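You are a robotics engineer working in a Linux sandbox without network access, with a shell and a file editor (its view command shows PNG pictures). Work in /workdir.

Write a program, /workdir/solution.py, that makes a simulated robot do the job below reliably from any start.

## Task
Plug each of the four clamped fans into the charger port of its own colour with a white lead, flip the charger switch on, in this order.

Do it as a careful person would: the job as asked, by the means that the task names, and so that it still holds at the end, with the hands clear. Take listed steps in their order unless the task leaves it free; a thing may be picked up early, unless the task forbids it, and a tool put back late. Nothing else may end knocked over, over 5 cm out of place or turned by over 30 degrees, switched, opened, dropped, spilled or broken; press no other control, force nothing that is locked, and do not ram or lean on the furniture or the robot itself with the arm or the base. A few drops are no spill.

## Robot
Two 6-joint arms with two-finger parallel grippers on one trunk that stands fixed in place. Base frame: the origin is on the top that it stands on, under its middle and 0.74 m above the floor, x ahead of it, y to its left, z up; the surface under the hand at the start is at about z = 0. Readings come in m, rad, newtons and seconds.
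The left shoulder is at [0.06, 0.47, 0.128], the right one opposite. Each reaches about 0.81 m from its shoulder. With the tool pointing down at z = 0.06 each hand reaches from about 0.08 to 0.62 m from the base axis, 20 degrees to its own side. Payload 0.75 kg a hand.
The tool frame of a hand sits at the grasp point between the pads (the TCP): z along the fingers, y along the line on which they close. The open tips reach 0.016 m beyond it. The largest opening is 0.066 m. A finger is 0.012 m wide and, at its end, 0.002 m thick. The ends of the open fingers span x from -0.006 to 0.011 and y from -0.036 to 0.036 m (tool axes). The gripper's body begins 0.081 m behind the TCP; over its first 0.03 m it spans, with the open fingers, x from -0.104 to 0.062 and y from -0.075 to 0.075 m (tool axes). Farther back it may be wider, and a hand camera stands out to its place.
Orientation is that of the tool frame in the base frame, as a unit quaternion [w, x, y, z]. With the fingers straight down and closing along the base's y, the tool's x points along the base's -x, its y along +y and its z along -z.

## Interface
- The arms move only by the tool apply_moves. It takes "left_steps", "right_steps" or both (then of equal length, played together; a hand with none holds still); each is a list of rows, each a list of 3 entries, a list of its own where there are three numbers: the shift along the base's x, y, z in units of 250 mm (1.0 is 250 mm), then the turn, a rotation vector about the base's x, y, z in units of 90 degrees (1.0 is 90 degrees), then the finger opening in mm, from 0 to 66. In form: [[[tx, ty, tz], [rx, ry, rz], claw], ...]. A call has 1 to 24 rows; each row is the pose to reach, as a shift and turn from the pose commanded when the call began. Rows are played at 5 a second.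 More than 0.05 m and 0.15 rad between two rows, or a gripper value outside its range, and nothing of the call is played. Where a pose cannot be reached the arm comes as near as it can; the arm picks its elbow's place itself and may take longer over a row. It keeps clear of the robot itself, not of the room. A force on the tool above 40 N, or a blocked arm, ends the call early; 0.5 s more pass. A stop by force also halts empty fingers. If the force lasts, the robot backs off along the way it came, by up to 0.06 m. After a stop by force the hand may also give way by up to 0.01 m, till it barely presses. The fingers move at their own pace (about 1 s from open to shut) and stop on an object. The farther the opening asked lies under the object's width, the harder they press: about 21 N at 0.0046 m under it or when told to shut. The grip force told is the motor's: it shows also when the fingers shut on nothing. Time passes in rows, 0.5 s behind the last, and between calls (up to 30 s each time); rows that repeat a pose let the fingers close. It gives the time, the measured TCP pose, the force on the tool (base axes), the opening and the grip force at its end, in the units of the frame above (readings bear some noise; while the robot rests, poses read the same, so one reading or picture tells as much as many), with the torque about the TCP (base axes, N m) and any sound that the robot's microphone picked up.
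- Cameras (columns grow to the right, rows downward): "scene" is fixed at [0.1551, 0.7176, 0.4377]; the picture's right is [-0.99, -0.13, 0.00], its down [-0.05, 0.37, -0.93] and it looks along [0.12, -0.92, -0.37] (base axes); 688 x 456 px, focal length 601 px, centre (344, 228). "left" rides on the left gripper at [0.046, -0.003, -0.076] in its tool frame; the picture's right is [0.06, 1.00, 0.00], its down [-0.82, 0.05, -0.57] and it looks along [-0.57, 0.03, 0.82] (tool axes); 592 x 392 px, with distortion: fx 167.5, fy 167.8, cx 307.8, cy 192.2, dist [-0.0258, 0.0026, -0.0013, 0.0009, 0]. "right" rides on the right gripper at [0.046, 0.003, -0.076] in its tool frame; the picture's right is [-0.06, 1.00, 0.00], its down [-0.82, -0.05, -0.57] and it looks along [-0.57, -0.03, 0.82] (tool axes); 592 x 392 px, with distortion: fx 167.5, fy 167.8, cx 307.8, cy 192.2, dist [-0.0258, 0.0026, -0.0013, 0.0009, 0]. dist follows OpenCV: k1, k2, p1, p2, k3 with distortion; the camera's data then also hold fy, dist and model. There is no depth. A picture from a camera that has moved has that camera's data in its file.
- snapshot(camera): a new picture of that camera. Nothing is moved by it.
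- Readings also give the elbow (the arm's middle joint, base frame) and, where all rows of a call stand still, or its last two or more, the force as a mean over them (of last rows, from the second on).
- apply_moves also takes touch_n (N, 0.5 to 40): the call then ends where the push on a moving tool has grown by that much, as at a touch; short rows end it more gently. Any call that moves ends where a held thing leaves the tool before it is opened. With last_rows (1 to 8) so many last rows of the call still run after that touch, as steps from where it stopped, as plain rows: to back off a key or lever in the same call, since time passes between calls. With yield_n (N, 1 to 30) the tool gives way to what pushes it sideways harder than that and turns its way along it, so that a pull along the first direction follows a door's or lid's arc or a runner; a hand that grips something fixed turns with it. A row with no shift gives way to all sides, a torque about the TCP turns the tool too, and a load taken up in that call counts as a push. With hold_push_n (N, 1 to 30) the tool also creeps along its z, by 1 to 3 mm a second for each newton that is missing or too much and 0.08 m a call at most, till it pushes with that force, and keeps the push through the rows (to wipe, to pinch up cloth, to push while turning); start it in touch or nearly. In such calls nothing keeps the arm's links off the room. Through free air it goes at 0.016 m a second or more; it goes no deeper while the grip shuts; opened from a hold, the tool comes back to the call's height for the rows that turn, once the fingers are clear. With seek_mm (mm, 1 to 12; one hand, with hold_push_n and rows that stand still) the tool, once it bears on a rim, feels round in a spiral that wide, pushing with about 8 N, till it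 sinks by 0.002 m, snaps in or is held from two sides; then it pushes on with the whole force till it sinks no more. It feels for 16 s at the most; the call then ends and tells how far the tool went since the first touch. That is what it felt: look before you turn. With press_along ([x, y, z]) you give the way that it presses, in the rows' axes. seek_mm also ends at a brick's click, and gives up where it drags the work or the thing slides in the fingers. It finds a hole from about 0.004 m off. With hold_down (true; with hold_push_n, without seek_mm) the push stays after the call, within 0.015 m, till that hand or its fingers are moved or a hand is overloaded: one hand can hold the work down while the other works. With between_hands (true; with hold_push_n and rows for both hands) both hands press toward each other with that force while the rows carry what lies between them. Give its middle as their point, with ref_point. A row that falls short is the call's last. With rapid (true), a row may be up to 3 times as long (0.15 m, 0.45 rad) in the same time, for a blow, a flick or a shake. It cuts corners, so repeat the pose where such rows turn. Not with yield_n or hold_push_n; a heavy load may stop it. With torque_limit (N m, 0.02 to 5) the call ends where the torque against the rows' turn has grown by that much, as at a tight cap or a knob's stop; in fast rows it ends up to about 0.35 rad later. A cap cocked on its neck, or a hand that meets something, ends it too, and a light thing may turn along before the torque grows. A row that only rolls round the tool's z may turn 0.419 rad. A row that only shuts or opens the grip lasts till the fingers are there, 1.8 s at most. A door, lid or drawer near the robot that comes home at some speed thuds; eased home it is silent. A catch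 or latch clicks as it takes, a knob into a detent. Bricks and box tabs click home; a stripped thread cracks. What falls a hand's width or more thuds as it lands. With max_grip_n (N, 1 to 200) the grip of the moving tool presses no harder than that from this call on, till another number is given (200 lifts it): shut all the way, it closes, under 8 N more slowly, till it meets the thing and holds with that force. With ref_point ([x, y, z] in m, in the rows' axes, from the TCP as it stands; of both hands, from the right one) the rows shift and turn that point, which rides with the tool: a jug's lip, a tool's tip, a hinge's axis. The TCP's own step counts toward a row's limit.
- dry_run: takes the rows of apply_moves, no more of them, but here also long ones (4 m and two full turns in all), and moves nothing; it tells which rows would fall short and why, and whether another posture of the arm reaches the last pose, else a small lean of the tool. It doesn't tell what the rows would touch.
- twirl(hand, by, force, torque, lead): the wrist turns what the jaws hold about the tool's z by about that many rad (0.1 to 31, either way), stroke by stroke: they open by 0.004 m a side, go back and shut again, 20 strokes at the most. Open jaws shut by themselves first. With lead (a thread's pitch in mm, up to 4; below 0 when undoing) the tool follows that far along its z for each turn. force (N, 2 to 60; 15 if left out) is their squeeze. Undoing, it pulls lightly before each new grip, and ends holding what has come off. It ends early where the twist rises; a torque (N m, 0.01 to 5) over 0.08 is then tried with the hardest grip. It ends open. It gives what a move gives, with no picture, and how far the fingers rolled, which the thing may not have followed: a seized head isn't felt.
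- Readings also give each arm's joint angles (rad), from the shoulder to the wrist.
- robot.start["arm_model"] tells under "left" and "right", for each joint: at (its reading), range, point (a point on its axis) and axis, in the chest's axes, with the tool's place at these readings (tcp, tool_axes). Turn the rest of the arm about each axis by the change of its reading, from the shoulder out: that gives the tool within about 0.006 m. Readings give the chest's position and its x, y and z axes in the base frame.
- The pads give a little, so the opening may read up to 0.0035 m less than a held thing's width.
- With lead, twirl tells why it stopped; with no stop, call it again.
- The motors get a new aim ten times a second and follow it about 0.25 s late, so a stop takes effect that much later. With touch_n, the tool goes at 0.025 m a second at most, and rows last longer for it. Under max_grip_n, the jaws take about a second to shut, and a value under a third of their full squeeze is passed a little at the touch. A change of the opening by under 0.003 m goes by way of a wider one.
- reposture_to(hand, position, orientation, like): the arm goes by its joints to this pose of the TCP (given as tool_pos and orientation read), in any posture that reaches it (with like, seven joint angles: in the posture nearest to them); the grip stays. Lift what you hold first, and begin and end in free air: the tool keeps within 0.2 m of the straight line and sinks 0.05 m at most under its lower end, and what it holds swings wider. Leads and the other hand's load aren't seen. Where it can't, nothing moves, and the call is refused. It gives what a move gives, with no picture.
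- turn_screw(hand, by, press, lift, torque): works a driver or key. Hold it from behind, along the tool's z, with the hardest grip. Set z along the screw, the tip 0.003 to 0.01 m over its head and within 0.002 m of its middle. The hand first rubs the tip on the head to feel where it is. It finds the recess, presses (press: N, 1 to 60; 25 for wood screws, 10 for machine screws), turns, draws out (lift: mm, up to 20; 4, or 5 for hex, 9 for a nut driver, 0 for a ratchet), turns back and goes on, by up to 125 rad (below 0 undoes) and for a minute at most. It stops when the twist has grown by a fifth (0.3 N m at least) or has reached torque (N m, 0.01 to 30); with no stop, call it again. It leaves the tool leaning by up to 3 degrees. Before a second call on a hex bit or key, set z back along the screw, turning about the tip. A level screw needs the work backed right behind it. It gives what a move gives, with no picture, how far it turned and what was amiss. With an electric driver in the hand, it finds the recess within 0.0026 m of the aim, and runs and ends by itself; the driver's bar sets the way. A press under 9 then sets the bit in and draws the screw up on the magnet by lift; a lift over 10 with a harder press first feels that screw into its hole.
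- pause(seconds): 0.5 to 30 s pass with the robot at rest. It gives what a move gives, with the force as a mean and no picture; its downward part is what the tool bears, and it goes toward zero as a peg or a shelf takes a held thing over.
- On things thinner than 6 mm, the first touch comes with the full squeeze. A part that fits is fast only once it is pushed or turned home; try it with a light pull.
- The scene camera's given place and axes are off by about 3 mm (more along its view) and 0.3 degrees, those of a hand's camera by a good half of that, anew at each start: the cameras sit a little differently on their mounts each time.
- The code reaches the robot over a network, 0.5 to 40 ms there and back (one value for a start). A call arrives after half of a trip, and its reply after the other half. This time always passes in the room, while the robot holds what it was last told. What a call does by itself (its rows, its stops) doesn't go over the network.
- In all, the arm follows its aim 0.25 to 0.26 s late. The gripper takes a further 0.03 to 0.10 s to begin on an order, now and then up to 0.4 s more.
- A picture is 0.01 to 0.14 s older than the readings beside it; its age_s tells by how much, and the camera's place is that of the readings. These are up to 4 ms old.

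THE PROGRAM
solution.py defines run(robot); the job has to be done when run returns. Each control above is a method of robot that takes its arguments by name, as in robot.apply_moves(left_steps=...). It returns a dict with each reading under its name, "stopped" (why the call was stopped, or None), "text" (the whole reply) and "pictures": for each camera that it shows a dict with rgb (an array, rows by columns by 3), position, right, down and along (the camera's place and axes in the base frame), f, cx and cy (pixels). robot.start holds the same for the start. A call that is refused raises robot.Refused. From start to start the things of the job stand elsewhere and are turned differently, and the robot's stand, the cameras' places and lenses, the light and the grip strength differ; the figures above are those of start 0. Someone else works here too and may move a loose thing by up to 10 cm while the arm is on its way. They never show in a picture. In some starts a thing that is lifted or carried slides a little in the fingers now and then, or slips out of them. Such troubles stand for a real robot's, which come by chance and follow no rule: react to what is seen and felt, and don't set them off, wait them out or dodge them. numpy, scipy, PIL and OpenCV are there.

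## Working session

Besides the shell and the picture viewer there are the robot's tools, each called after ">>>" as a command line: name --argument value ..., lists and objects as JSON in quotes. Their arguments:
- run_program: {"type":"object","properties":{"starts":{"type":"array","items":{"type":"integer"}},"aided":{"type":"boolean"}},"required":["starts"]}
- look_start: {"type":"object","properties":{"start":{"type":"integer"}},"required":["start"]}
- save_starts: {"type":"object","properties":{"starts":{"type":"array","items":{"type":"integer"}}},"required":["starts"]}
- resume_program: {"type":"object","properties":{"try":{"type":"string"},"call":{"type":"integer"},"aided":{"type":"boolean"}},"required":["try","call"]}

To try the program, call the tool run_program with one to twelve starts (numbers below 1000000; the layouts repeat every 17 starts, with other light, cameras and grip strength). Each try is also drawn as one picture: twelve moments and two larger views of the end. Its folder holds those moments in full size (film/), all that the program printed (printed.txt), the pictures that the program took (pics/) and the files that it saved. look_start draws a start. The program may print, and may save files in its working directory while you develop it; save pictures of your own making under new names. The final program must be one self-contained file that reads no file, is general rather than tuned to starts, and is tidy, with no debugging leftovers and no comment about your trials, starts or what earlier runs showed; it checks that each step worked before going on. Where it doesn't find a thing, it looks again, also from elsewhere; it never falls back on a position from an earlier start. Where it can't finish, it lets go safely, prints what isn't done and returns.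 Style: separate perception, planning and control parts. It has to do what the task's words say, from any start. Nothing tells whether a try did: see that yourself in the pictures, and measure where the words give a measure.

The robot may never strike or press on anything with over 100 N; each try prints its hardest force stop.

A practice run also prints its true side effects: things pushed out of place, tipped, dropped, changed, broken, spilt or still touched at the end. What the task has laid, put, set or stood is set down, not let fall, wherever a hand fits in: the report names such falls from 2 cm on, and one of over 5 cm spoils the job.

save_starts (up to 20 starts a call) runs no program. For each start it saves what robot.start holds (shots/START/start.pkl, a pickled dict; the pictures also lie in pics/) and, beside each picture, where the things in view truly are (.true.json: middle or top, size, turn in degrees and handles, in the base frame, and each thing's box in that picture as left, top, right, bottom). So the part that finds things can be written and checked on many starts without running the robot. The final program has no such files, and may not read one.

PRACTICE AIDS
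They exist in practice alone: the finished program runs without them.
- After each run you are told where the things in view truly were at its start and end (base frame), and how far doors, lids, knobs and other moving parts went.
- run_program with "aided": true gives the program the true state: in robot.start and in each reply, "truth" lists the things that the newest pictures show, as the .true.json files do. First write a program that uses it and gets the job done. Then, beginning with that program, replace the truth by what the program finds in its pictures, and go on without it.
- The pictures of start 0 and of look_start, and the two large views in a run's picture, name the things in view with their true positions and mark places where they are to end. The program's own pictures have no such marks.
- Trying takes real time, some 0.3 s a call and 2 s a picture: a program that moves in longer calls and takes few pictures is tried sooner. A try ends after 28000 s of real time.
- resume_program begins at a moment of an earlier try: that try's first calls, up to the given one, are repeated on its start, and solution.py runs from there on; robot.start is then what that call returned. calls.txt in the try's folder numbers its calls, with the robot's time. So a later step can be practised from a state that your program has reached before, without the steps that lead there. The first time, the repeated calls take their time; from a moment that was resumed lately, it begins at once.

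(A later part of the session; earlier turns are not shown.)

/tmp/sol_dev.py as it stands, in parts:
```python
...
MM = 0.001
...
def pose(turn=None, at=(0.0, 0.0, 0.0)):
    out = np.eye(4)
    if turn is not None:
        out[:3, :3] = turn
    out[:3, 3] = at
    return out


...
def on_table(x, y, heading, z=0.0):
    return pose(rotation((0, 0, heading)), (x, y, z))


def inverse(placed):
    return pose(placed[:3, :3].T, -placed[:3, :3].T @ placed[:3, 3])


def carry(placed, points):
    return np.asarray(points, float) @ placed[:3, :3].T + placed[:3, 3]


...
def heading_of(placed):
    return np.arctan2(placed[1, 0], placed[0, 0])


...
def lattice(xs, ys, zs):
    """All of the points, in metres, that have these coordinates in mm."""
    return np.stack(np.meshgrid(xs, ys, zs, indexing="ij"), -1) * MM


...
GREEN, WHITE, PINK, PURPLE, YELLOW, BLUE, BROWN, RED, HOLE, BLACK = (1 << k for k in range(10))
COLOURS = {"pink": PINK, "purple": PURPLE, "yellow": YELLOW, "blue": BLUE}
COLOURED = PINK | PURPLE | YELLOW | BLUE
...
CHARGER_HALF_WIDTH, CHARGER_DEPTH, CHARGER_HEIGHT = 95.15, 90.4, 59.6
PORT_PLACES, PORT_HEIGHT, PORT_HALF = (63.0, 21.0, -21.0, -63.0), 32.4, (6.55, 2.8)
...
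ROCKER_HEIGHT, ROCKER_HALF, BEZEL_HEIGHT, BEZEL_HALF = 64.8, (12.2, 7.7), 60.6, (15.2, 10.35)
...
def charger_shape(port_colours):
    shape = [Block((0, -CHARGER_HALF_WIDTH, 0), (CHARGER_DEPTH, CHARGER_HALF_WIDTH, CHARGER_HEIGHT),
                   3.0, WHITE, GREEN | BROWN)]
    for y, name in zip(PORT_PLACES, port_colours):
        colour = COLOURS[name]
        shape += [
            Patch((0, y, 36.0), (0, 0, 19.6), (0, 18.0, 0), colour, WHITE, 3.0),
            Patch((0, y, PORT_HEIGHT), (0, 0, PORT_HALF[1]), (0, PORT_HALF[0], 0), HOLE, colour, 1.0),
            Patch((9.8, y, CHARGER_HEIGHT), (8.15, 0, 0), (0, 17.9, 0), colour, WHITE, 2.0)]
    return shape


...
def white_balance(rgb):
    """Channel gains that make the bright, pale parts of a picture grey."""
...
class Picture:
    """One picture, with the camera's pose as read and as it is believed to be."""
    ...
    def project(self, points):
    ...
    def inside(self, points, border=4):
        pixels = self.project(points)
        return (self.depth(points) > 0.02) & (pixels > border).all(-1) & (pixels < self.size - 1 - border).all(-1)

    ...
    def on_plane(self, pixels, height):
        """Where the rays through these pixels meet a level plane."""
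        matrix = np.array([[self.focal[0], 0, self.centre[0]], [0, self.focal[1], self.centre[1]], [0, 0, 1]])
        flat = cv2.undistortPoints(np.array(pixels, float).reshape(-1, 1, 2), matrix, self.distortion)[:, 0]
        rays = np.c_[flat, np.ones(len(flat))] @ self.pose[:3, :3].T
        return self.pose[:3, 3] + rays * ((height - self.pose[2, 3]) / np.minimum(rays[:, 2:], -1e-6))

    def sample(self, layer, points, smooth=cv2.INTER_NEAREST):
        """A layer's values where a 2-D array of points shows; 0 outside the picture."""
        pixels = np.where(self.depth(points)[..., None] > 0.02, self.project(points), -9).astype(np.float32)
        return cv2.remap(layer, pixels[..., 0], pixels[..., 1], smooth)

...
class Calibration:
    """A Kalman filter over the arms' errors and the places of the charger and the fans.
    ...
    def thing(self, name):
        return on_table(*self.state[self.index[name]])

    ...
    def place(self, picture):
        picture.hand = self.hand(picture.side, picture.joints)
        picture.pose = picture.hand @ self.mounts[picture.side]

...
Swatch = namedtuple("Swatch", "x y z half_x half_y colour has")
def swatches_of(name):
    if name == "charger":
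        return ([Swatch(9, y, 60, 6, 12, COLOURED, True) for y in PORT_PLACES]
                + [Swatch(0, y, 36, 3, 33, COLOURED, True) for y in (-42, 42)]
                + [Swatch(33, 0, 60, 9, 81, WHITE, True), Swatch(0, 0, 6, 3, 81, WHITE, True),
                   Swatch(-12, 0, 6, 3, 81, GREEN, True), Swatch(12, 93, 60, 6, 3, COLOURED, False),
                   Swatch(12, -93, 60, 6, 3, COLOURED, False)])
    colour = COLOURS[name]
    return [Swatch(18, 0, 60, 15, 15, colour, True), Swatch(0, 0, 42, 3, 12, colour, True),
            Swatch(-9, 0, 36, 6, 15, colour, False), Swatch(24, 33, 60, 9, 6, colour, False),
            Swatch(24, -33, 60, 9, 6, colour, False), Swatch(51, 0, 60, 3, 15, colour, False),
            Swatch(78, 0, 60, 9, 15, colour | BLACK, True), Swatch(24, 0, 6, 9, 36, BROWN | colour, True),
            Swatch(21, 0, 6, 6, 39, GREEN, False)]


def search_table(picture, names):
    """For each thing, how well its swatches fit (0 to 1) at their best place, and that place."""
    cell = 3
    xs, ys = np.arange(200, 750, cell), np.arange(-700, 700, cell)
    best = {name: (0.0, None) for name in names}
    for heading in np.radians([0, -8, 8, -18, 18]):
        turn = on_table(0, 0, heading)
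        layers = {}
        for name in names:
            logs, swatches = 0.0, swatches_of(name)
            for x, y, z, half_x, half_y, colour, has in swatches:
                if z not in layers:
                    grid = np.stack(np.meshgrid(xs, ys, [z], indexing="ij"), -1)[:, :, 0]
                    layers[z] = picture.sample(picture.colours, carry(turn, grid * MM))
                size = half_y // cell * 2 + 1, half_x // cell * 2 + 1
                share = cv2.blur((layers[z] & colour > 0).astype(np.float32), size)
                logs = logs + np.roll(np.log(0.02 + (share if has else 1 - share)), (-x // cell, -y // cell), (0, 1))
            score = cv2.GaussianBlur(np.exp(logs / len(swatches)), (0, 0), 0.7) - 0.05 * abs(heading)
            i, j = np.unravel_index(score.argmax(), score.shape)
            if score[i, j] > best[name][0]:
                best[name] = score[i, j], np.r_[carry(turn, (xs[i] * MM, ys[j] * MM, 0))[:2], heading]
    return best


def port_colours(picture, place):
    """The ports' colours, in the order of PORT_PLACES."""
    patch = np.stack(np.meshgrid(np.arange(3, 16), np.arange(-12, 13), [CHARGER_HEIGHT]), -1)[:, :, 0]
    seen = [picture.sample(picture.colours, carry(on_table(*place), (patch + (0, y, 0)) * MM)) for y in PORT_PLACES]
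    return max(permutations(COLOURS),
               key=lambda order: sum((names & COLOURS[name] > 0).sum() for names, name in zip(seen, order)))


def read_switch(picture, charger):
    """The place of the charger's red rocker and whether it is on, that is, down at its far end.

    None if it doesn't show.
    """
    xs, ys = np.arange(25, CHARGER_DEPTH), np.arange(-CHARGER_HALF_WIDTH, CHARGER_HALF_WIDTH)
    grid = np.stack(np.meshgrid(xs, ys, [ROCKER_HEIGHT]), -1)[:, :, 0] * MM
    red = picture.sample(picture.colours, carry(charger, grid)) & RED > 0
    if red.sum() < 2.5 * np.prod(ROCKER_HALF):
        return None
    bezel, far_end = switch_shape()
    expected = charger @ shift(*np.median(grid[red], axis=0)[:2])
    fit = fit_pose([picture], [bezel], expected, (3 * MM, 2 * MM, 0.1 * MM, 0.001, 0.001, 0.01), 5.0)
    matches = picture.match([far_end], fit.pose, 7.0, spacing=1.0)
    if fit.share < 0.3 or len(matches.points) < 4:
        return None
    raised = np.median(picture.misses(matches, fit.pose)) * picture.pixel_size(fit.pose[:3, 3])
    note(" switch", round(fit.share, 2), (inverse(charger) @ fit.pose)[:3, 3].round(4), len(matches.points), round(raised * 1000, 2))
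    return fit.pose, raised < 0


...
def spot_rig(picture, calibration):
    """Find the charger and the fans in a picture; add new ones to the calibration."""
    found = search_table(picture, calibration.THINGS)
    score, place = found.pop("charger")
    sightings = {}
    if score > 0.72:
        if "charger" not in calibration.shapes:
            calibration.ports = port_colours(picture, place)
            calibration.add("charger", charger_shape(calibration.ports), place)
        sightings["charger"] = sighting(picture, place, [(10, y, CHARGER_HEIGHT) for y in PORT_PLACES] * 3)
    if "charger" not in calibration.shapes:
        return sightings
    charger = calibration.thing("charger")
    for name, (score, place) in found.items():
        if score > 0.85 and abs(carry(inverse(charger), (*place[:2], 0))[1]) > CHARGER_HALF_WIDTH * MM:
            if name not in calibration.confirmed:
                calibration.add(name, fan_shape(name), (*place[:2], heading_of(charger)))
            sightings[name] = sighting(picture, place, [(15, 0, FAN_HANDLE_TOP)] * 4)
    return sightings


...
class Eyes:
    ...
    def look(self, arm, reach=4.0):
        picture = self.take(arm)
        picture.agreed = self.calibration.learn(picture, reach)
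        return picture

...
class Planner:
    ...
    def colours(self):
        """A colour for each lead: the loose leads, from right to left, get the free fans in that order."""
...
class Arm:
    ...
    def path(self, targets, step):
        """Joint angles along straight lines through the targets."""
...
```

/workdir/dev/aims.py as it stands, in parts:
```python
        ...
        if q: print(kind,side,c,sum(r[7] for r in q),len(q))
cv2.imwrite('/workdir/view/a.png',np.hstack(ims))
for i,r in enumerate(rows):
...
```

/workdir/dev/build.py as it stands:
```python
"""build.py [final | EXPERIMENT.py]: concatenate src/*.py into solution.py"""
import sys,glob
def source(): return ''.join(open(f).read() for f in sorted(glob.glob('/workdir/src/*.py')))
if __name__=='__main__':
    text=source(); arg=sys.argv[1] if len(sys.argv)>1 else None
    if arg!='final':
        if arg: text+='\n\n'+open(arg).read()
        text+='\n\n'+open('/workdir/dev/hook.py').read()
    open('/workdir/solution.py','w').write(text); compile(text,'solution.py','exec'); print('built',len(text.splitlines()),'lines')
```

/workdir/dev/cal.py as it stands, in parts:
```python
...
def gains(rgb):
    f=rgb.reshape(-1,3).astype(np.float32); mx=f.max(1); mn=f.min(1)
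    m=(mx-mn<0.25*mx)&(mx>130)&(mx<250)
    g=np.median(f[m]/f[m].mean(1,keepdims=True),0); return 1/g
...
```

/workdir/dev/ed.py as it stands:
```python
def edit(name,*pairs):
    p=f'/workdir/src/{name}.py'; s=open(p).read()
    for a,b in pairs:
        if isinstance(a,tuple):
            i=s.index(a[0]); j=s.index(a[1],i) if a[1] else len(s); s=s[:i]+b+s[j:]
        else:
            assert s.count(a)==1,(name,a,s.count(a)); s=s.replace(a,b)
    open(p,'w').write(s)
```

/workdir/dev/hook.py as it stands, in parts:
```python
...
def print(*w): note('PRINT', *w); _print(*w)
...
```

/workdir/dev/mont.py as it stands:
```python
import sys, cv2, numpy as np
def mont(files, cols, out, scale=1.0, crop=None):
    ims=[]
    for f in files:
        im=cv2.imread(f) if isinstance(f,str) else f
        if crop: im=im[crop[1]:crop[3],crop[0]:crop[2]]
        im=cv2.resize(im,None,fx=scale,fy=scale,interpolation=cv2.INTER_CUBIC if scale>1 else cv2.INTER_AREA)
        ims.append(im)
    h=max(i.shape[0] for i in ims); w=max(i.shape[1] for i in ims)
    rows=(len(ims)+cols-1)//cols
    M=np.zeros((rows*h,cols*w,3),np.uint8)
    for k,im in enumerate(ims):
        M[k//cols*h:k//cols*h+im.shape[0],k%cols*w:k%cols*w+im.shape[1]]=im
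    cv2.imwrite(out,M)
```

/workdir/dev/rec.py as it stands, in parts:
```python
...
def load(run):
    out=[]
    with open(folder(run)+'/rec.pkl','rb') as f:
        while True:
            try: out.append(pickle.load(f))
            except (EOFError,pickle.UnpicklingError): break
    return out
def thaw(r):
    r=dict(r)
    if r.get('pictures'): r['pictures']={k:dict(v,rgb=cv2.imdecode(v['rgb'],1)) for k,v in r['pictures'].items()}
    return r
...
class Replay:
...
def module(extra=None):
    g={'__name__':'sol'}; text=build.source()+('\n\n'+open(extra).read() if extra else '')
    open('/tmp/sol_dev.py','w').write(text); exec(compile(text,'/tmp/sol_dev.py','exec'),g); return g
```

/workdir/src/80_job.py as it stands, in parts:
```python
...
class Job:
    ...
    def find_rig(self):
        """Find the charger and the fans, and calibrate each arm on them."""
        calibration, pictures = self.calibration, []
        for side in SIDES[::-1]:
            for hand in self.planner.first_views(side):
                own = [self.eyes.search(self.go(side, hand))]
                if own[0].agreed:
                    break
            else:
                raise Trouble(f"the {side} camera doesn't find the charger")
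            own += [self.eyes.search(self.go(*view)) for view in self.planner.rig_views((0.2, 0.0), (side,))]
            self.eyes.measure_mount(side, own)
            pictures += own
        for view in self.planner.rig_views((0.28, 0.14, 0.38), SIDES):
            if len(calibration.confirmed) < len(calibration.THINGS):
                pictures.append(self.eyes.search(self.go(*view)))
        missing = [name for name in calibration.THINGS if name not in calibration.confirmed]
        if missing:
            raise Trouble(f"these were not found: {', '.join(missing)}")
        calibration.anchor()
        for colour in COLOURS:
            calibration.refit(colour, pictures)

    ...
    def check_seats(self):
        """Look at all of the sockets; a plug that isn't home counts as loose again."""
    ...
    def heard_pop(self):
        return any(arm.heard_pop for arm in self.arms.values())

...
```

```bash
cd /workdir; export OMP_NUM_THREADS=1 OPENBLAS_NUM_THREADS=1; cat > dev/t_sight.py <<'EOF'
import sys,glob; sys.path.insert(0,'/workdir/dev')
from tab import *
out=[]
for d in sorted(sum((glob.glob(f'/workdir/runs/{p}') for p in sys.argv[1:]),[])):
    with open(d+'/rec.pkl','rb') as f: rec=[pickle.load(f) for _ in range(22)]
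    st=thaw(rec[0][2]); line=d[14:]; seen={}
    for n,(name,kw,r) in enumerate(rec):
        if name!='snapshot': continue
        side=kw['camera']; seen[side]=seen.get(side,0)+1
        if seen[side]>3: continue
        p=Picture(thaw(r)['pictures'][side],white_balance(st['pictures'][side]['rgb']))
        b=search_table(p,Calibration.THINGS)
        line+=f" | {n}{side[0]} {b['charger'][0]:.2f}"+(" "+' '.join(f"{b[c][0]:.2f}" for c in (('pink','blue') if side=='right' else ('purple','yellow'))) if seen[side]==2 else '')
    print(line,flush=True)
EOF
(python dev/t_sight.py '013_*' '015_*' '018_*' > /tmp/s1.txt & python dev/t_sight.py '016_*' '017_*' > /tmp/s2.txt; wait); cat /tmp/s1.txt /tmp/s2.txt
```

```text
013_start13 | 3r 0.94 | 5r 0.84 0.99 1.00 | 7r 0.91 | 10l 0.71 | 12l 0.77 0.89 0.95 | 14l 0.87
013_start2 | 3r 0.93 | 5r 0.95 0.99 0.99 | 7r 0.94 | 10l 0.81 | 12l 0.72 1.00 1.00 | 14l 0.84
013_start3 | 3r 0.96 | 5r 0.87 0.92 0.97 | 7r 0.96 | 10l 0.93 | 12l 0.90 0.98 0.99 | 14l 0.89
013_start4 | 3r 0.88 | 5r 0.86 0.95 0.94 | 7r 0.78 | 10l 0.87 | 12l 0.86 0.97 0.99 | 14l 0.82
013_start5 | 3r 0.86 | 5r 0.88 0.93 0.94 | 7r 0.82 | 10l 0.88 | 12l 0.82 0.92 0.95 | 14l 0.83
013_start7 | 3r 0.92 | 5r 0.88 0.95 0.96 | 7r 0.86 | 10l 0.89 | 12l 0.85 0.94 0.96 | 14l 0.84
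015_start10 | 3r 0.89 | 5r 0.78 0.98 0.99 | 7r 0.86 | 10l 0.95 | 12l 0.93 0.97 0.97 | 14l 0.94
015_start11 | 3r 0.87 | 5r 0.80 0.91 0.93 | 7r 0.80 | 10l 0.91 | 12l 0.88 0.99 1.00 | 14l 0.89
015_start14 | 3r 0.75 | 5r 0.67 0.95 0.96 | 7r 0.91 | 10l 0.62 | 12l 0.65 0.98 0.96 | 14l 0.64
015_start15 | 3r 0.93 | 5r 0.84 0.99 0.99 | 7r 0.91 | 10l 0.93 | 12l 0.89 0.94 0.98 | 14l 0.87
015_start16 | 3r 0.83 | 5r 0.86 0.99 0.99 | 7r 0.81 | 10l 0.58 | 12l 0.61 0.93 0.91 | 14l 0.66
015_start19 | 3r 0.89 | 5r 0.85 0.99 1.00 | 7r 0.79 | 10l 0.81 | 12l 0.72 1.00 1.00 | 14l 0.86
015_start22 | 3r 0.85 | 5r 0.85 0.92 0.93 | 7r 0.80 | 10l 0.83 | 12l 0.82 0.94 0.97 | 14l 0.68
015_start25 | 3r 0.91 | 5r 0.92 0.98 0.99 | 7r 0.90 | 10l 0.87 | 12l 0.85 0.93 0.97 | 14l 0.85
015_start6 | 3r 0.96 | 5r 0.79 0.98 0.99 | 7r 0.94 | 10l 0.93 | 12l 0.93 0.98 0.96 | 14l 0.91
015_start9 | 3r 0.89 | 5r 0.89 0.97 0.98 | 7r 0.73 | 10l 0.91 | 12l 0.88 0.77 0.86 | 14l 0.84
018_start68 | 3r 0.90 | 5r 0.63 0.97 0.97 | 7r 0.92 | 10l 0.84 | 12l 0.76 0.98 0.98 | 14l 0.81
018_start70 | 3r 0.93 | 5r 0.92 0.99 0.99 | 7r 0.91 | 10l 0.83 | 12l 0.74 0.99 1.00 | 14l 0.88
018_start72 | 3r 0.90 | 5r 0.86 0.98 0.97 | 7r 0.82 | 10l 0.88 | 12l 0.88 0.97 0.99 | 14l 0.84
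018_start75 | 3r 0.89 | 5r 0.86 0.95 0.95 | 7r 0.83 | 10l 0.87 | 12l 0.85 0.95 0.98 | 14l 0.83
018_start77 | 3r 0.90 | 5r 0.90 0.96 0.98 | 7r 0.82 | 10l 0.93 | 12l 0.89 0.82 0.89 | 14l 0.77
018_start81 | 3r 0.95 | 5r 0.88 0.98 1.00 | 7r 0.95 | 10l 0.78 | 12l 0.76 0.90 0.96 | 14l 0.88
016_start18 | 3r 0.94 | 5r 0.75 0.89 0.96 | 7r 0.91 | 10l 0.90 | 12l 0.84 0.95 0.97 | 14l 0.85
016_start21 | 3r 0.89 | 5r 0.84 0.97 0.97 | 7r 0.77 | 10l 0.87 | 12l 0.85 0.97 0.99 | 14l 0.81
016_start23 | 3r 0.93 | 5r 0.74 0.99 0.99 | 7r 0.92 | 10l 0.95 | 12l 0.91 0.97 0.99 | 14l 0.93
016_start24 | 3r 0.90 | 5r 0.87 0.96 0.95 | 7r 0.84 | 10l 0.86 | 12l 0.82 0.92 0.95 | 14l 0.79
016_start26 | 3r 0.69 | 5r 0.77 0.95 0.93 | 7r 0.78 | 12l 0.65 | 14l 0.91 0.75 0.83 | 16l 0.79
016_start28 | 3r 0.80 | 5r 0.82 0.93 0.93 | 7r 0.83 | 10l 0.87 | 12l 0.84 0.99 1.00 | 14l 0.88
016_start30 | 3r 0.94 | 5r 0.87 1.00 0.99 | 7r 0.95 | 10l 0.79 | 12l 0.77 0.90 0.94 | 14l 0.88
016_start32 | 3r 0.92 | 5r 0.83 0.98 1.00 | 7r 0.84 | 10l 0.93 | 12l 0.88 0.95 0.98 | 14l 0.86
016_start36 | 3r 0.91 | 5r 0.89 0.98 0.99 | 7r 0.88 | 10l 0.76 | 12l 0.66 0.99 1.00 | 14l 0.81
016_start39 | 3r 0.86 | 5r 0.88 0.90 0.90 | 7r 0.73 | 10l 0.85 | 12l 0.83 0.93 0.95 | 14l 0.82
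017_start27 | 3r 0.90 | 5r 0.76 0.99 0.99 | 7r 0.89 | 10l 0.93 | 12l 0.89 0.97 0.99 | 14l 0.91
017_start29 | 3r 0.91 | 5r 0.88 1.00 1.00 | 7r 0.90 | 10l 0.81 | 12l 0.84 0.92 0.96 | 14l 0.81
017_start35 | 3r 0.93 | 5r 0.74 0.90 0.95 | 7r 0.91 | 10l 0.89 | 12l 0.86 0.95 0.96 | 14l 0.89
017_start38 | 3r 0.92 | 5r 0.89 0.95 0.94 | 7r 0.77 | 10l 0.88 | 12l 0.89 0.98 0.99 | 14l 0.86
017_start40 | 3r 0.95 | 5r 0.80 0.98 1.00 | 7r 0.91 | 10l 0.93 | 12l 0.91 0.98 0.98 | 14l 0.82
017_start43 | 3r 0.87 | 5r 0.88 0.98 0.98 | 7r 0.83 | 10l 0.89 | 12l 0.90 0.80 0.82 | 14l 0.73
017_start49 | 3r 0.94 | 5r 0.84 0.98 1.00 | 7r 0.86 | 10l 0.94 | 12l 0.91 0.94 0.99 | 14l 0.89
017_start53 | 3r 0.92 | 5r 0.93 0.99 0.99 | 7r 0.91 | 10l 0.82 | 12l 0.72 0.99 1.00 | 14l 0.87
```

```bash
cd /workdir; export OMP_NUM_THREADS=1 OPENBLAS_NUM_THREADS=1; cat > dev/t_sight2.py <<'EOF'
import sys,glob; sys.path.insert(0,'/workdir/dev')
from tab import *
ims=[]
PAL={GREEN:(0,110,0),WHITE:(255,255,255),PINK:(180,105,255),PURPLE:(255,0,160),YELLOW:(0,255,255),BLUE:(255,160,0),BROWN:(20,60,120),RED:(0,0,255)}
for a in sys.argv[1:]:
    run,n,name=a.split(':'); n=int(n)
    with open(f'/workdir/runs/{run}/rec.pkl','rb') as f: rec=[pickle.load(f) for _ in range(n+1)]
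    st=thaw(rec[0][2]); side=rec[n][1]['camera']; gains=white_balance(st['pictures'][side]['rgb'])
    p=Picture(thaw(rec[n][2])['pictures'][side],gains); s,place=search_table(p,[name])[name]
    sh=[]
    for x,y,z,hx,hy,col,has in swatches_of(name):
        grid=lattice(np.arange(x-hx,x+hx+1,3),np.arange(y-hy,y+hy+1,3),[z])[:,:,0]
        v=(p.sample(p.colours,carry(on_table(*place),grid))&col>0).mean(); sh.append(v if has else 1-v)
    print(a,gains.round(2),round(s,2),place.round(2),np.round(sh,2))
    c=p.project(carry(on_table(*place),(0.03,0,0.05))).astype(int); sl=np.s_[max(c[1]-55,0):max(c[1]-55,0)+110,max(c[0]-95,0):max(c[0]-95,0)+190]
    im=np.clip(p.image,0,255).astype(np.uint8)[...,::-1][sl]; cl=np.zeros(p.colours.shape+(3,),np.uint8)
    for k,v in PAL.items(): cl[p.colours&k>0]=v
    im=cv2.resize(np.vstack([im,cl[sl]]),(304,352),interpolation=cv2.INTER_NEAREST); cv2.putText(im,a[4:],(3,12),0,0.4,(0,0,255)); ims.append(im)
mont(ims,4,'/workdir/view/a.png')
EOF
python dev/t_sight2.py 015_start14:10:charger 015_start16:10:charger 016_start26:3:charger 018_start68:5:charger 015_start22:14:charger 016_start36:12:charger 017_start43:12:purple 016_start26:14:purple
```

```text
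015_start14:10:charger [1.   0.97 1.04] 0.62 [ 0.57  0.15 -0.14] [1.   0.84 0.89 1.   0.93 0.74 0.25 0.67 0.04 1.   1.  ]
015_start16:10:charger [0.98 0.99 1.03] 0.58 [ 0.53 -0.16  0.  ] [0.82 1.   1.   0.51 0.7  0.9  0.52 0.76 0.   1.   1.  ]
016_start26:3:charger [1.   0.97 1.04] 0.69 [ 0.44 -0.09  0.  ] [0.18 0.58 0.71 0.69 0.91 0.88 0.97 0.52 1.   1.   1.  ]
018_start68:5:charger [0.99 0.97 1.04] 0.63 [ 0.43 -0.09  0.14] [1.   0.76 0.62 0.6  0.75 0.36 0.86 0.29 1.   0.4  0.8 ]
015_start22:14:charger [0.96 0.98 1.06] 0.68 [ 0.43 -0.07  0.14] [0.29 0.49 0.71 0.8  0.78 0.83 0.75 0.35 1.   1.   1.  ]
016_start36:12:charger [1.   0.99 1.01] 0.66 [ 0.44 -0.05  0.  ] [0.47 0.64 0.69 0.47 0.77 0.67 0.89 0.53 1.   1.   0.47]
017_start43:12:purple [0.96 0.98 1.07] 0.8 [ 0.46 -0.09  0.31] [0.55 0.93 0.75 1.   1.   1.   0.77 0.51 1.  ]
016_start26:14:purple [0.99 0.97 1.04] 0.75 [0.51 0.16 0.14] [1.   1.   0.2  0.57 1.   1.   1.   0.68 1.  ]
```

View /workdir/view/a.png

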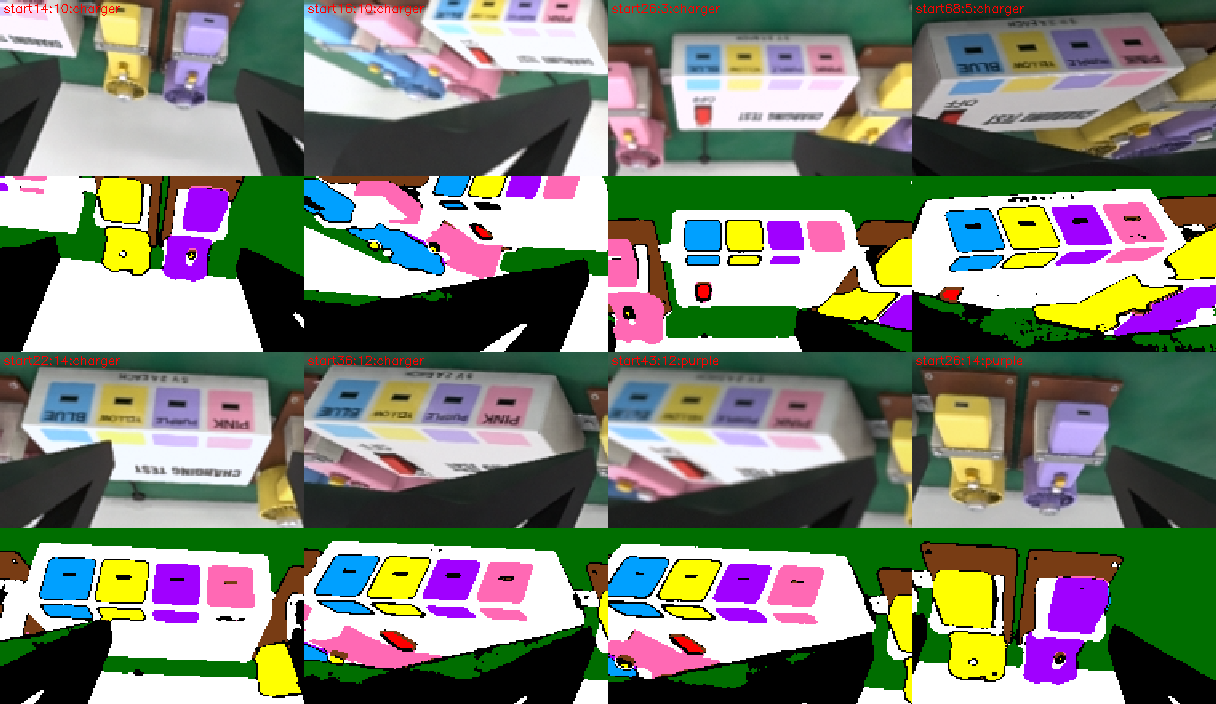

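```bash
cd /workdir; export OMP_NUM_THREADS=1 OPENBLAS_NUM_THREADS=1; cat > dev/grab_sight.py <<'EOF'
"""pickle the pictures (with believed poses) that spot_rig saw, and the final places"""
import sys,glob; sys.path.insert(0,'/workdir/dev')
from rec import *
import rec as R
def load(run):
    with open(run+'/rec.pkl','rb') as f: return [pickle.load(f) for _ in range(30)]
R.load=load
for d in sorted(sum((glob.glob(f'/workdir/runs/{p}') for p in sys.argv[1:]),[])):
    g=module(); rb=Replay(d); out=[]; old=g['spot_rig']
    def sp(p,c):
        out.append(dict(n=rb.n,side=p.side,colours=p.colours,pose=p.pose.copy(),focal=p.focal,centre=p.centre,dist=p.distortion,pic=p)); return old(p,c)
    g['spot_rig']=sp; job=g['Job'](rb)
    try: job.find_rig()
    except End as e: print(d,e); continue
    c=job.calibration
    for o in out:
        p=o.pop('pic'); c.place(p); o['true']={}
        for name in c.THINGS:
            px=p.project(g['carry'](c.thing(name),(0,0,0.04))); o['true'][name]=(px,p.inside(g['carry'](c.thing(name),(0,0,0.04))))
        o['truepose']=p.pose.copy(); o['things']={n:c.thing(n) for n in c.THINGS}; o['run']=d[14:]
    pickle.dump(out,open(f'/workdir/tables/sight_{d[14:]}.pkl','wb'))
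EOF
(python dev/grab_sight.py '013_*' '015_*' '018_*' & python dev/grab_sight.py '016_*' '017_*'; wait); ls tables/sight_* | wc -l
```

```text
40
```

```bash
cd /workdir; export OMP_NUM_THREADS=1 OPENBLAS_NUM_THREADS=1; cat > dev/t_sight3.py <<'EOF'
import sys,glob; sys.path.insert(0,'/workdir/dev')
from tab import *
data=sum((pickle.load(open(f,'rb')) for f in sorted(glob.glob('/workdir/tables/sight_*.pkl'))),[])
def pic(o):
    p=Picture.__new__(Picture); p.colours,p.pose,p.focal,p.centre,p.distortion=o['colours'],o['pose'],o['focal'],o['centre'],o['dist']; p.size=np.array(p.colours.shape[::-1]); return p
cell=3; xs,ys=np.arange(200,750,cell),np.arange(-700,700,cell)
def scores(p,sw,layers):
    for heading in np.radians([0,-8,8,-18,18]):
        turn=on_table(0,0,heading); logs=0
        for x,y,z,hx,hy,col,has in sw:
            if (heading,z) not in layers: layers[heading,z]=p.sample(p.colours,carry(turn,lattice(xs,ys,[z])[:,:,0]))
            share=cv2.blur((layers[heading,z]&col>0).astype(np.float32),(hy//cell*2+1,hx//cell*2+1))
            logs=logs+np.roll(np.log(0.02+(share if has else 1-share)),(-x//cell,-y//cell),(0,1))
        yield turn,cv2.GaussianBlur(np.exp(logs/len(sw)),(0,0),0.7)-0.05*abs(heading)
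def evaluate(o,name,sw,layers):
    p=pic(o); t=f=0; err=0
    spot=p.on_plane(o['true'][name][0],0.04)[0]
    for turn,s in scores(p,sw,layers):
        P=carry(turn,lattice(xs,ys,[40])[:,:,0]); near=np.linalg.norm(P-spot,axis=-1)<0.025
        if name!='charger': s=s*(np.abs(carry(inverse(o['things']['charger']),P)[...,1])>0.1)
        if near.any() and s[near].max()>t:
            t=s[near].max(); k=np.argmax(np.where(near,s,-1)); pl=on_table(*P.reshape(-1,3)[k][:2],heading_of(turn))
            pts=np.array([(10,y,59.6) for y in PORT_PLACES] if name=='charger' else [(15,0,61.4)])*MM
            q=pic(dict(o,pose=o['truepose'])); err=np.linalg.norm(p.project(carry(pl,pts))-q.project(carry(o['things'][name],pts)),axis=1).max()
        f=max(f,s[np.linalg.norm(P-spot,axis=-1)>0.04].max())
    return t,f,err
S=Swatch
def newc():
    return ([S(0,y,24,3,12,COLOURED,True) for y in PORT_PLACES]+[S(0,0,45,3,75,COLOURED,True),S(9,0,60,6,75,COLOURED,True),
        S(33,0,60,9,81,WHITE,True),S(0,0,6,3,81,WHITE,True),S(-12,0,6,3,81,GREEN,True),S(-21,0,6,6,81,COLOURED|BROWN,False),
        S(0,90,36,3,3,COLOURED,False),S(0,-90,36,3,3,COLOURED,False)])
def newf(name):
    c=COLOURS[name]
    return [S(18,0,60,15,15,c|WHITE,True),S(9,0,60,9,15,c,True),S(0,0,42,3,12,c,True),S(-9,0,36,6,15,c,False),S(24,33,60,9,6,c,False),S(24,-33,60,9,6,c,False),S(51,0,60,3,15,c,False),
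            S(24,0,6,9,36,BROWN|c,True),S(21,0,6,6,39,GREEN,False),S(3,0,6,3,36,GREEN,True)]
if __name__=='__main__':
    what=sys.argv[1]; res=[]
    firsts={}
    for o in data:
        k=firsts[o['run'],o['side']]=firsts.get((o['run'],o['side']),0)+1; layers={}
        if what=='c' and k==1: res.append((o['run'],o['n'],o['side'],*evaluate(o,'charger',swatches_of('charger'),layers),*evaluate(o,'charger',newc(),layers)))
        if what=='f' and k==2:
            for name in (('pink','blue') if o['side']=='right' else ('purple','yellow')):
                res.append((o['run'],o['n'],name,*evaluate(o,name,swatches_of(name),layers),*evaluate(o,name,newf(name),layers)))
    a=np.array([r[3:] for r in res]); print('percentiles 0 5 50 95 100 of true,false,err (old | new)'); print(np.percentile(a,[0,5,50,95,100],axis=0).round(2))
    for r in res:
        if r[3]<(0.75 if what=='c' else 0.87) or r[6]<(0.8 if what=='c' else 0.87) or r[6]<r[7]+0.1: print(*r[:3],np.round(r[3:],2))
EOF
(python dev/t_sight3.py c > /tmp/s1.txt & python dev/t_sight3.py f > /tmp/s2.txt; wait); cat /tmp/s1.txt /tmp/s2.txt
```

```text
percentiles 0 5 50 95 100 of true,false,err (old | new)
[[ 0.41  0.54  0.41  0.69  0.54  0.41]
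 [ 0.71  0.56  1.09  0.82  0.57  1.09]
 [ 0.89  0.66  3.04  0.92  0.62  2.82]
 [ 0.95  0.72  8.44  0.96  0.72  5.71]
 [ 0.96  0.76 25.99  0.97  0.77  7.88]]
013_start13 10 left [0.71 0.68 9.41 0.79 0.76 6.2 ]
015_start14 3 right [0.75 0.6  5.38 0.92 0.65 2.78]
015_start14 10 left [ 0.59  0.62 25.99  0.77  0.6   7.88]
015_start16 10 left [ 0.41  0.58 21.82  0.69  0.6   7.55]
016_start26 3 right [0.69 0.56 4.32 0.87 0.58 3.51]
016_start26 12 left [ 0.65  0.65 10.08  0.89  0.65  1.86]
016_start30 10 left [0.76 0.74 7.86 0.82 0.77 5.63]
018_start81 10 left [0.72 0.76 8.39 0.8  0.76 7.66]
percentiles 0 5 50 95 100 of true,false,err (old | new)
[[0.93 0.64 0.87 0.86 0.55 0.04]
 [0.98 0.68 1.27 0.91 0.67 0.41]
 [0.99 0.73 2.17 0.94 0.69 1.57]
 [1.   0.75 3.29 0.95 0.71 3.19]
 [1.01 0.86 3.78 0.96 0.72 3.58]]
017_start35 5 pink [0.98 0.74 2.07 0.86 0.7  2.63]
```

```bash
cd /workdir; export OMP_NUM_THREADS=1 OPENBLAS_NUM_THREADS=1; cat > /tmp/e5.py <<'EOF'
import sys; sys.path.insert(0,'/workdir/dev')
from ed import edit
edit('35_rig',
(('        return ([Swatch(9, y, 60, 6, 12','    colour = COLOURS[name]\n    return [Swatch(18'),
'''        return [*(Swatch(0, y, 24, 3, 12, COLOURED, True) for y in PORT_PLACES),
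                Swatch(0, 0, 45, 3, 75, COLOURED, True), Swatch(9, 0, 60, 6, 75, COLOURED, True),
                Swatch(33, 0, 60, 9, 81, WHITE, True), Swatch(0, 0, 6, 3, 81, WHITE, True),
                Swatch(-12, 0, 6, 3, 81, GREEN, True), Swatch(-21, 0, 6, 6, 81, COLOURED | BROWN, False),
                Swatch(0, 90, 36, 3, 3, COLOURED, False), Swatch(0, -90, 36, 3, 3, COLOURED, False)]
'''),
('''                    grid = np.stack(np.meshgrid(xs, ys, [z], indexing="ij"), -1)[:, :, 0]
                    layers[z] = picture.sample(picture.colours, carry(turn, grid * MM))
''','''                    layers[z] = picture.sample(picture.colours, carry(turn, lattice(xs, ys, [z])[:, :, 0]))
'''),
(('    patch = np.stack(np.meshgrid(np.arange(3, 16)','    return max(permutations'),
'''    patches = (lattice([0], y + np.arange(-12, 13), np.arange(20, 52))[0] for y in PORT_PLACES)
    seen = [picture.sample(picture.colours, carry(on_table(*place), patch)) for patch in patches]
'''),
('''    grid = np.stack(np.meshgrid(xs, ys, [ROCKER_HEIGHT]), -1)[:, :, 0] * MM
''','''    grid = lattice(xs, ys, [ROCKER_HEIGHT])[:, :, 0]
'''),
('''    if score > 0.72:
        if "charger" not in calibration.shapes:
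''','''    if score > 0.66:
        if "charger" not in calibration.confirmed:
'''),
('[(10, y, CHARGER_HEIGHT) for y in PORT_PLACES] * 3','[(0, y, PORT_HEIGHT) for y in PORT_PLACES] * 3'),
)
edit('80_job',('                if own[0].agreed:\n','                if own[0].agreed and "charger" in calibration.confirmed:\n'))
EOF
python /tmp/e5.py; cat > dev/t_rig2.py <<'EOF'
"""replay find_rig; errors of the things against the layout's truth (relative to the charger)"""
import sys,glob; sys.path.insert(0,'/workdir/dev')
from rec import *
import rec as R
def load(run):
    with open(run+'/rec.pkl','rb') as f: return [pickle.load(f) for _ in range(40)]
R.load=load
for d in sorted(sum((glob.glob(f'/workdir/runs/{p}') for p in sys.argv[1:]),[])):
    g=module(); rb=Replay(d); job=g['Job'](rb); c=job.calibration; log=[]; old=c.learn
    def learn(p,*a):
        ok=old(p,*a); log.append(f"{rb.n}{p.side[0]}{'+' if ok else '-'}{len(c.confirmed)}"); return ok
    c.learn=learn
    try: job.find_rig()
    except (End,g['Trouble']) as e: print(d,e,log); continue
    inv=g['inverse'](c.thing('charger')); err=np.array([(inv@c.thing(k))[:2,3]-(0,y) for k,y in (('purple',.255),('yellow',.16),('pink',-.16),('blue',-.255))])*1000
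    print(d[14:],' '.join(log),''.join(p[:2] for p in c.ports),np.abs(err).max(0).round(1),flush=True)
EOF
(python dev/t_rig2.py '013_*' '015_*' '018_*' > /tmp/s1.txt & python dev/t_rig2.py '016_*' '017_*' > /tmp/s2.txt; wait); cat /tmp/s1.txt /tmp/s2.txt
```

```text
013_start13 3r+5 5r+5 7r+5 10l+5 12l+5 14l+5 pipuyebl [0.4 0.2]
013_start2 3r+4 5r+4 7r+5 10l+5 12l+5 14l+5 pipuyebl [0.6 0.5]
013_start3 3r+2 5r+4 7r+4 10l+5 12l+5 14l+5 pipuyebl [0.6 0.2]
013_start4 3r+4 5r+4 7r+5 10l+5 12l+5 14l+5 pipuyebl [0.5 0.4]
013_start5 3r+4 5r+5 7r+5 10l+5 12l+5 14l+5 pipuyebl [0.2 0.3]
013_start7 3r+4 5r+4 7r+5 10l+5 12l+5 14l+5 pipuyebl [0.3 0.3]
015_start10 3r+4 5r+4 7r+5 10l+5 12l+5 14l+5 pipuyebl [0.2 0.2]
015_start11 3r+3 5r+3 7r+5 10l+5 12l+5 14l+5 pipuyebl [0.4 0.3]
015_start14 3r+5 5r+5 7r+5 10l+5 12l+5 14l+5 pipuyebl [0.3 0.2]
015_start15 3r+5 5r+5 7r+5 10l+5 12l+5 14l+5 pipuyebl [0.3 0.4]
015_start16 3r+4 5r+4 7r+5 10l+5 12l+5 14l+5 pipuyebl [0.2 0.3]
015_start19 3r+3 5r+3 7r+4 10l+5 12l+5 14l+5 pipuyebl [0.6 0.8]
015_start22 3r+4 5r+4 7r+5 10l+5 12l+5 14l+5 pipuyebl [0.4 0.4]
015_start25 3r+4 5r+4 7r+5 10l+5 12l+5 14l+5 pipuyebl [0.2 0.2]
015_start6 3r+4 5r+4 7r+4 10l+5 12l+5 14l+5 pipuyebl [0.7 0.6]
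015_start9 3r+3 5r+5 7r+5 10l+5 12l+5 14l+5 pipuyebl [0.3 0.4]
018_start68 3r+5 5r+5 7r+5 10l+5 12l+5 14l+5 pipuyebl [0.2 0.2]
018_start70 3r+4 5r+5 7r+5 10l+5 12l+5 14l+5 pipuyebl [0.3 0.2]
018_start72 3r+4 5r+5 7r+5 10l+5 12l+5 14l+5 pipuyebl [0.3 0.2]
018_start75 3r+3 5r+3 7r+5 10l+5 12l+5 14l+5 pipuyebl [0.2 0.2]
018_start77 3r+4 5r+4 7r+5 10l+5 12l+5 14l+5 pipuyebl [0.2 0.5]
018_start81 3r+4 5r+5 7r+5 10l+5 12l+5 14l+5 pipuyebl [0.5 1. ]
016_start18 3r+2 5r+3 7r+5 10l+5 12l+5 14l+5 pipuyebl [0.5 0.8]
016_start21 3r+4 5r+4 7r+5 10l+5 12l+5 14l+5 pipuyebl [0.3 0.1]
016_start23 3r+5 5r+5 7r+5 10l+5 12l+5 14l+5 pipuyebl [0.4 0.3]
016_start24 3r+4 5r+4 7r+5 10l+5 12l+5 14l+5 pipuyebl [0.1 0.3]
/workdir/runs/016_start26 diverged at 9: snapshot vs apply_moves ['3r+4', '5r+4', '7r+4']
016_start28 3r+3 5r+3 7r+5 10l+5 12l+5 14l+5 pipuyebl [0.5 0.5]
016_start30 3r+4 5r+5 7r+5 10l+5 12l+5 14l+5 pipuyebl [0.2 0.3]
016_start32 3r+2 5r+3 7r+4 10l+5 12l+5 14l+5 pipuyebl [0.5 0.2]
016_start36 3r+5 5r+5 7r+5 10l+5 12l+5 14l+5 pipuyebl [0.2 0.1]
016_start39 3r+3 5r+4 7r+5 10l+5 12l+5 14l+5 pipuyebl [0.5 0.1]
017_start27 3r+3 5r+3 7r+5 10l+5 12l+5 14l+5 pipuyebl [0.4 0.6]
017_start29 3r+5 5r+5 7r+5 10l+5 12l+5 14l+5 pipuyebl [0.4 0.5]
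017_start35 3r+4 5r+4 7r+5 10l+5 12l+5 14l+5 pipuyebl [0.3 0.5]
017_start38 3r+5 5r+5 7r+5 10l+5 12l+5 14l+5 pipuyebl [0.3 0.1]
017_start40 3r+5 5r+5 7r+5 10l+5 12l+5 14l+5 pipuyebl [0.3 0.1]
017_start43 3r+2 5r+3 7r+5 10l+5 12l+5 14l+5 pipuyebl [0.7 0.6]
017_start49 3r+4 5r+4 7r+5 10l+5 12l+5 14l+5 pipuyebl [0.6 0.7]
017_start53 3r+5 5r+5 7r+5 10l+5 12l+5 14l+5 pipuyebl [0.4 0.4]
```

```bash
cd /workdir; grep -h " switch " runs/01[5-8]*/log.txt | tr -d '[]' | awk '{print ($NF<0?"on ":"off"), $3, $(NF-1), $NF}' | python -c "
import sys,numpy as np
r=[l.split() for l in sys.stdin]
for s in ('off','on'):
    a=np.array([[float(x) for x in w[1:]] for w in r if w[0]==s]); print(s,len(a)); print(np.percentile(a,[0,5,50,95,100],axis=0).round(2))
"; for r in runs/01[678]*; do grep "press" $r/log.txt | tail -1 | tr -s ' ' | cut -c1-90; done | head -30
```

```text
off 31
[[ 0.62  9.    0.9 ]
 [ 0.64 11.    0.92]
 [ 0.79 12.    1.45]
 [ 0.82 14.    1.88]
 [ 0.83 14.    2.12]]
on 31
[[ 0.65 10.   -1.49]
 [ 0.8  10.5  -1.44]
 [ 0.85 12.   -0.85]
 [ 0.88 14.   -0.44]
 [ 0.89 14.   -0.33]]
481 press 9.0 [0.8 0.3 0.3] [2.7 3.2 6.4] True
493 press 7.0 [-0.3 -0. 0.4] [3.5 4. 6.8] True
484 press 7.0 [ 1.1 -0.2 1.8] [0.2 2.1 8.2] True
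466 press 7.0 [ 1.2 -1.3 1.4] [-0.1 1.6 10. ] True
507 press 7.0 [1.2 0.1 1.2] [-1.4 -1.7 5.2] True
448 press 7.0 [1.1 0.2 1.5] [-3.1 -3.4 2.4] True
388 press 7.0 [0.6 0.3 1.4] [-0.9 0.3 6.3] True
529 press 5.0 [ 0.1 -0.4 0.8] [1.7 3.4 6.2] True
483 press 9.0 [ 0.9 -1.3 0.3] [ 1.7 2.7 11.5] True
574 press 9.0 [1.1 0.2 0.1] [0.7 1.3 8.3] True
482 press 7.0 [ 0.4 -1.1 1. ] [-0.9 0.6 6.9] True
409 press 7.0 [ 0.6 -0.2 0.9] [0.4 1.6 7. ] True
444 press 7.0 [ 0.2 -1. 0.8] [ 0. -0.5 7. ] True
444 press 7.0 [1.4 3.1 1.6] [-4.7 -4.2 -0.5] True
574 press 7.0 [-0.2 -1.3 1.4] [-0.6 -1.3 7.4] True
419 press 7.0 [-0.6 0.3 0.7] [-2.8 -1.9 5.1] True
470 press 3.0 [ 1. -2.2 1.6] [3.1 2.7 3. ] True
601 press 9.0 [2.3 1.6 0.1] [ 4. 4.1 12.3] True
601 press 5.0 [-0.1 0.5 1.3] [0. 1.2 7.8] True
592 press 5.0 [ 1.1 -0. 1.7] [1.2 3.4 7.2] True
487 press 5.0 [ 1.2 -1.6 1.1] [-1.1 -0.5 4.6] True
693 press 7.0 [ 1.9 -0.3 0.2] [-3. -2.4 5.6] True
597 press 7.0 [ 0.9 -0.2 2. ] [0.6 0.9 6.1] True
```

```bash
cd /workdir; cat > /tmp/e6.py <<'EOF'
import sys; sys.path.insert(0,'/workdir/dev')
from ed import edit
edit('35_rig',('return fit.pose, raised < 0\n','return fit.pose, raised < 0.3 * MM\n'))
edit('80_job',('''    # ---- the end

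''','''    # ---- the end

    def recheck(self):
        """Look at the sockets again if a plug was heard to pop out after the last look."""
        if self.heard_pop():
            self.check_seats()

'''),('job.switch_on), (job.clear_hands,))','job.switch_on, job.recheck), (job.clear_hands,))'))
EOF
python /tmp/e6.py; python dev/build.py; cp -r src bak/src_019
```

```text
built 2289 lines
```

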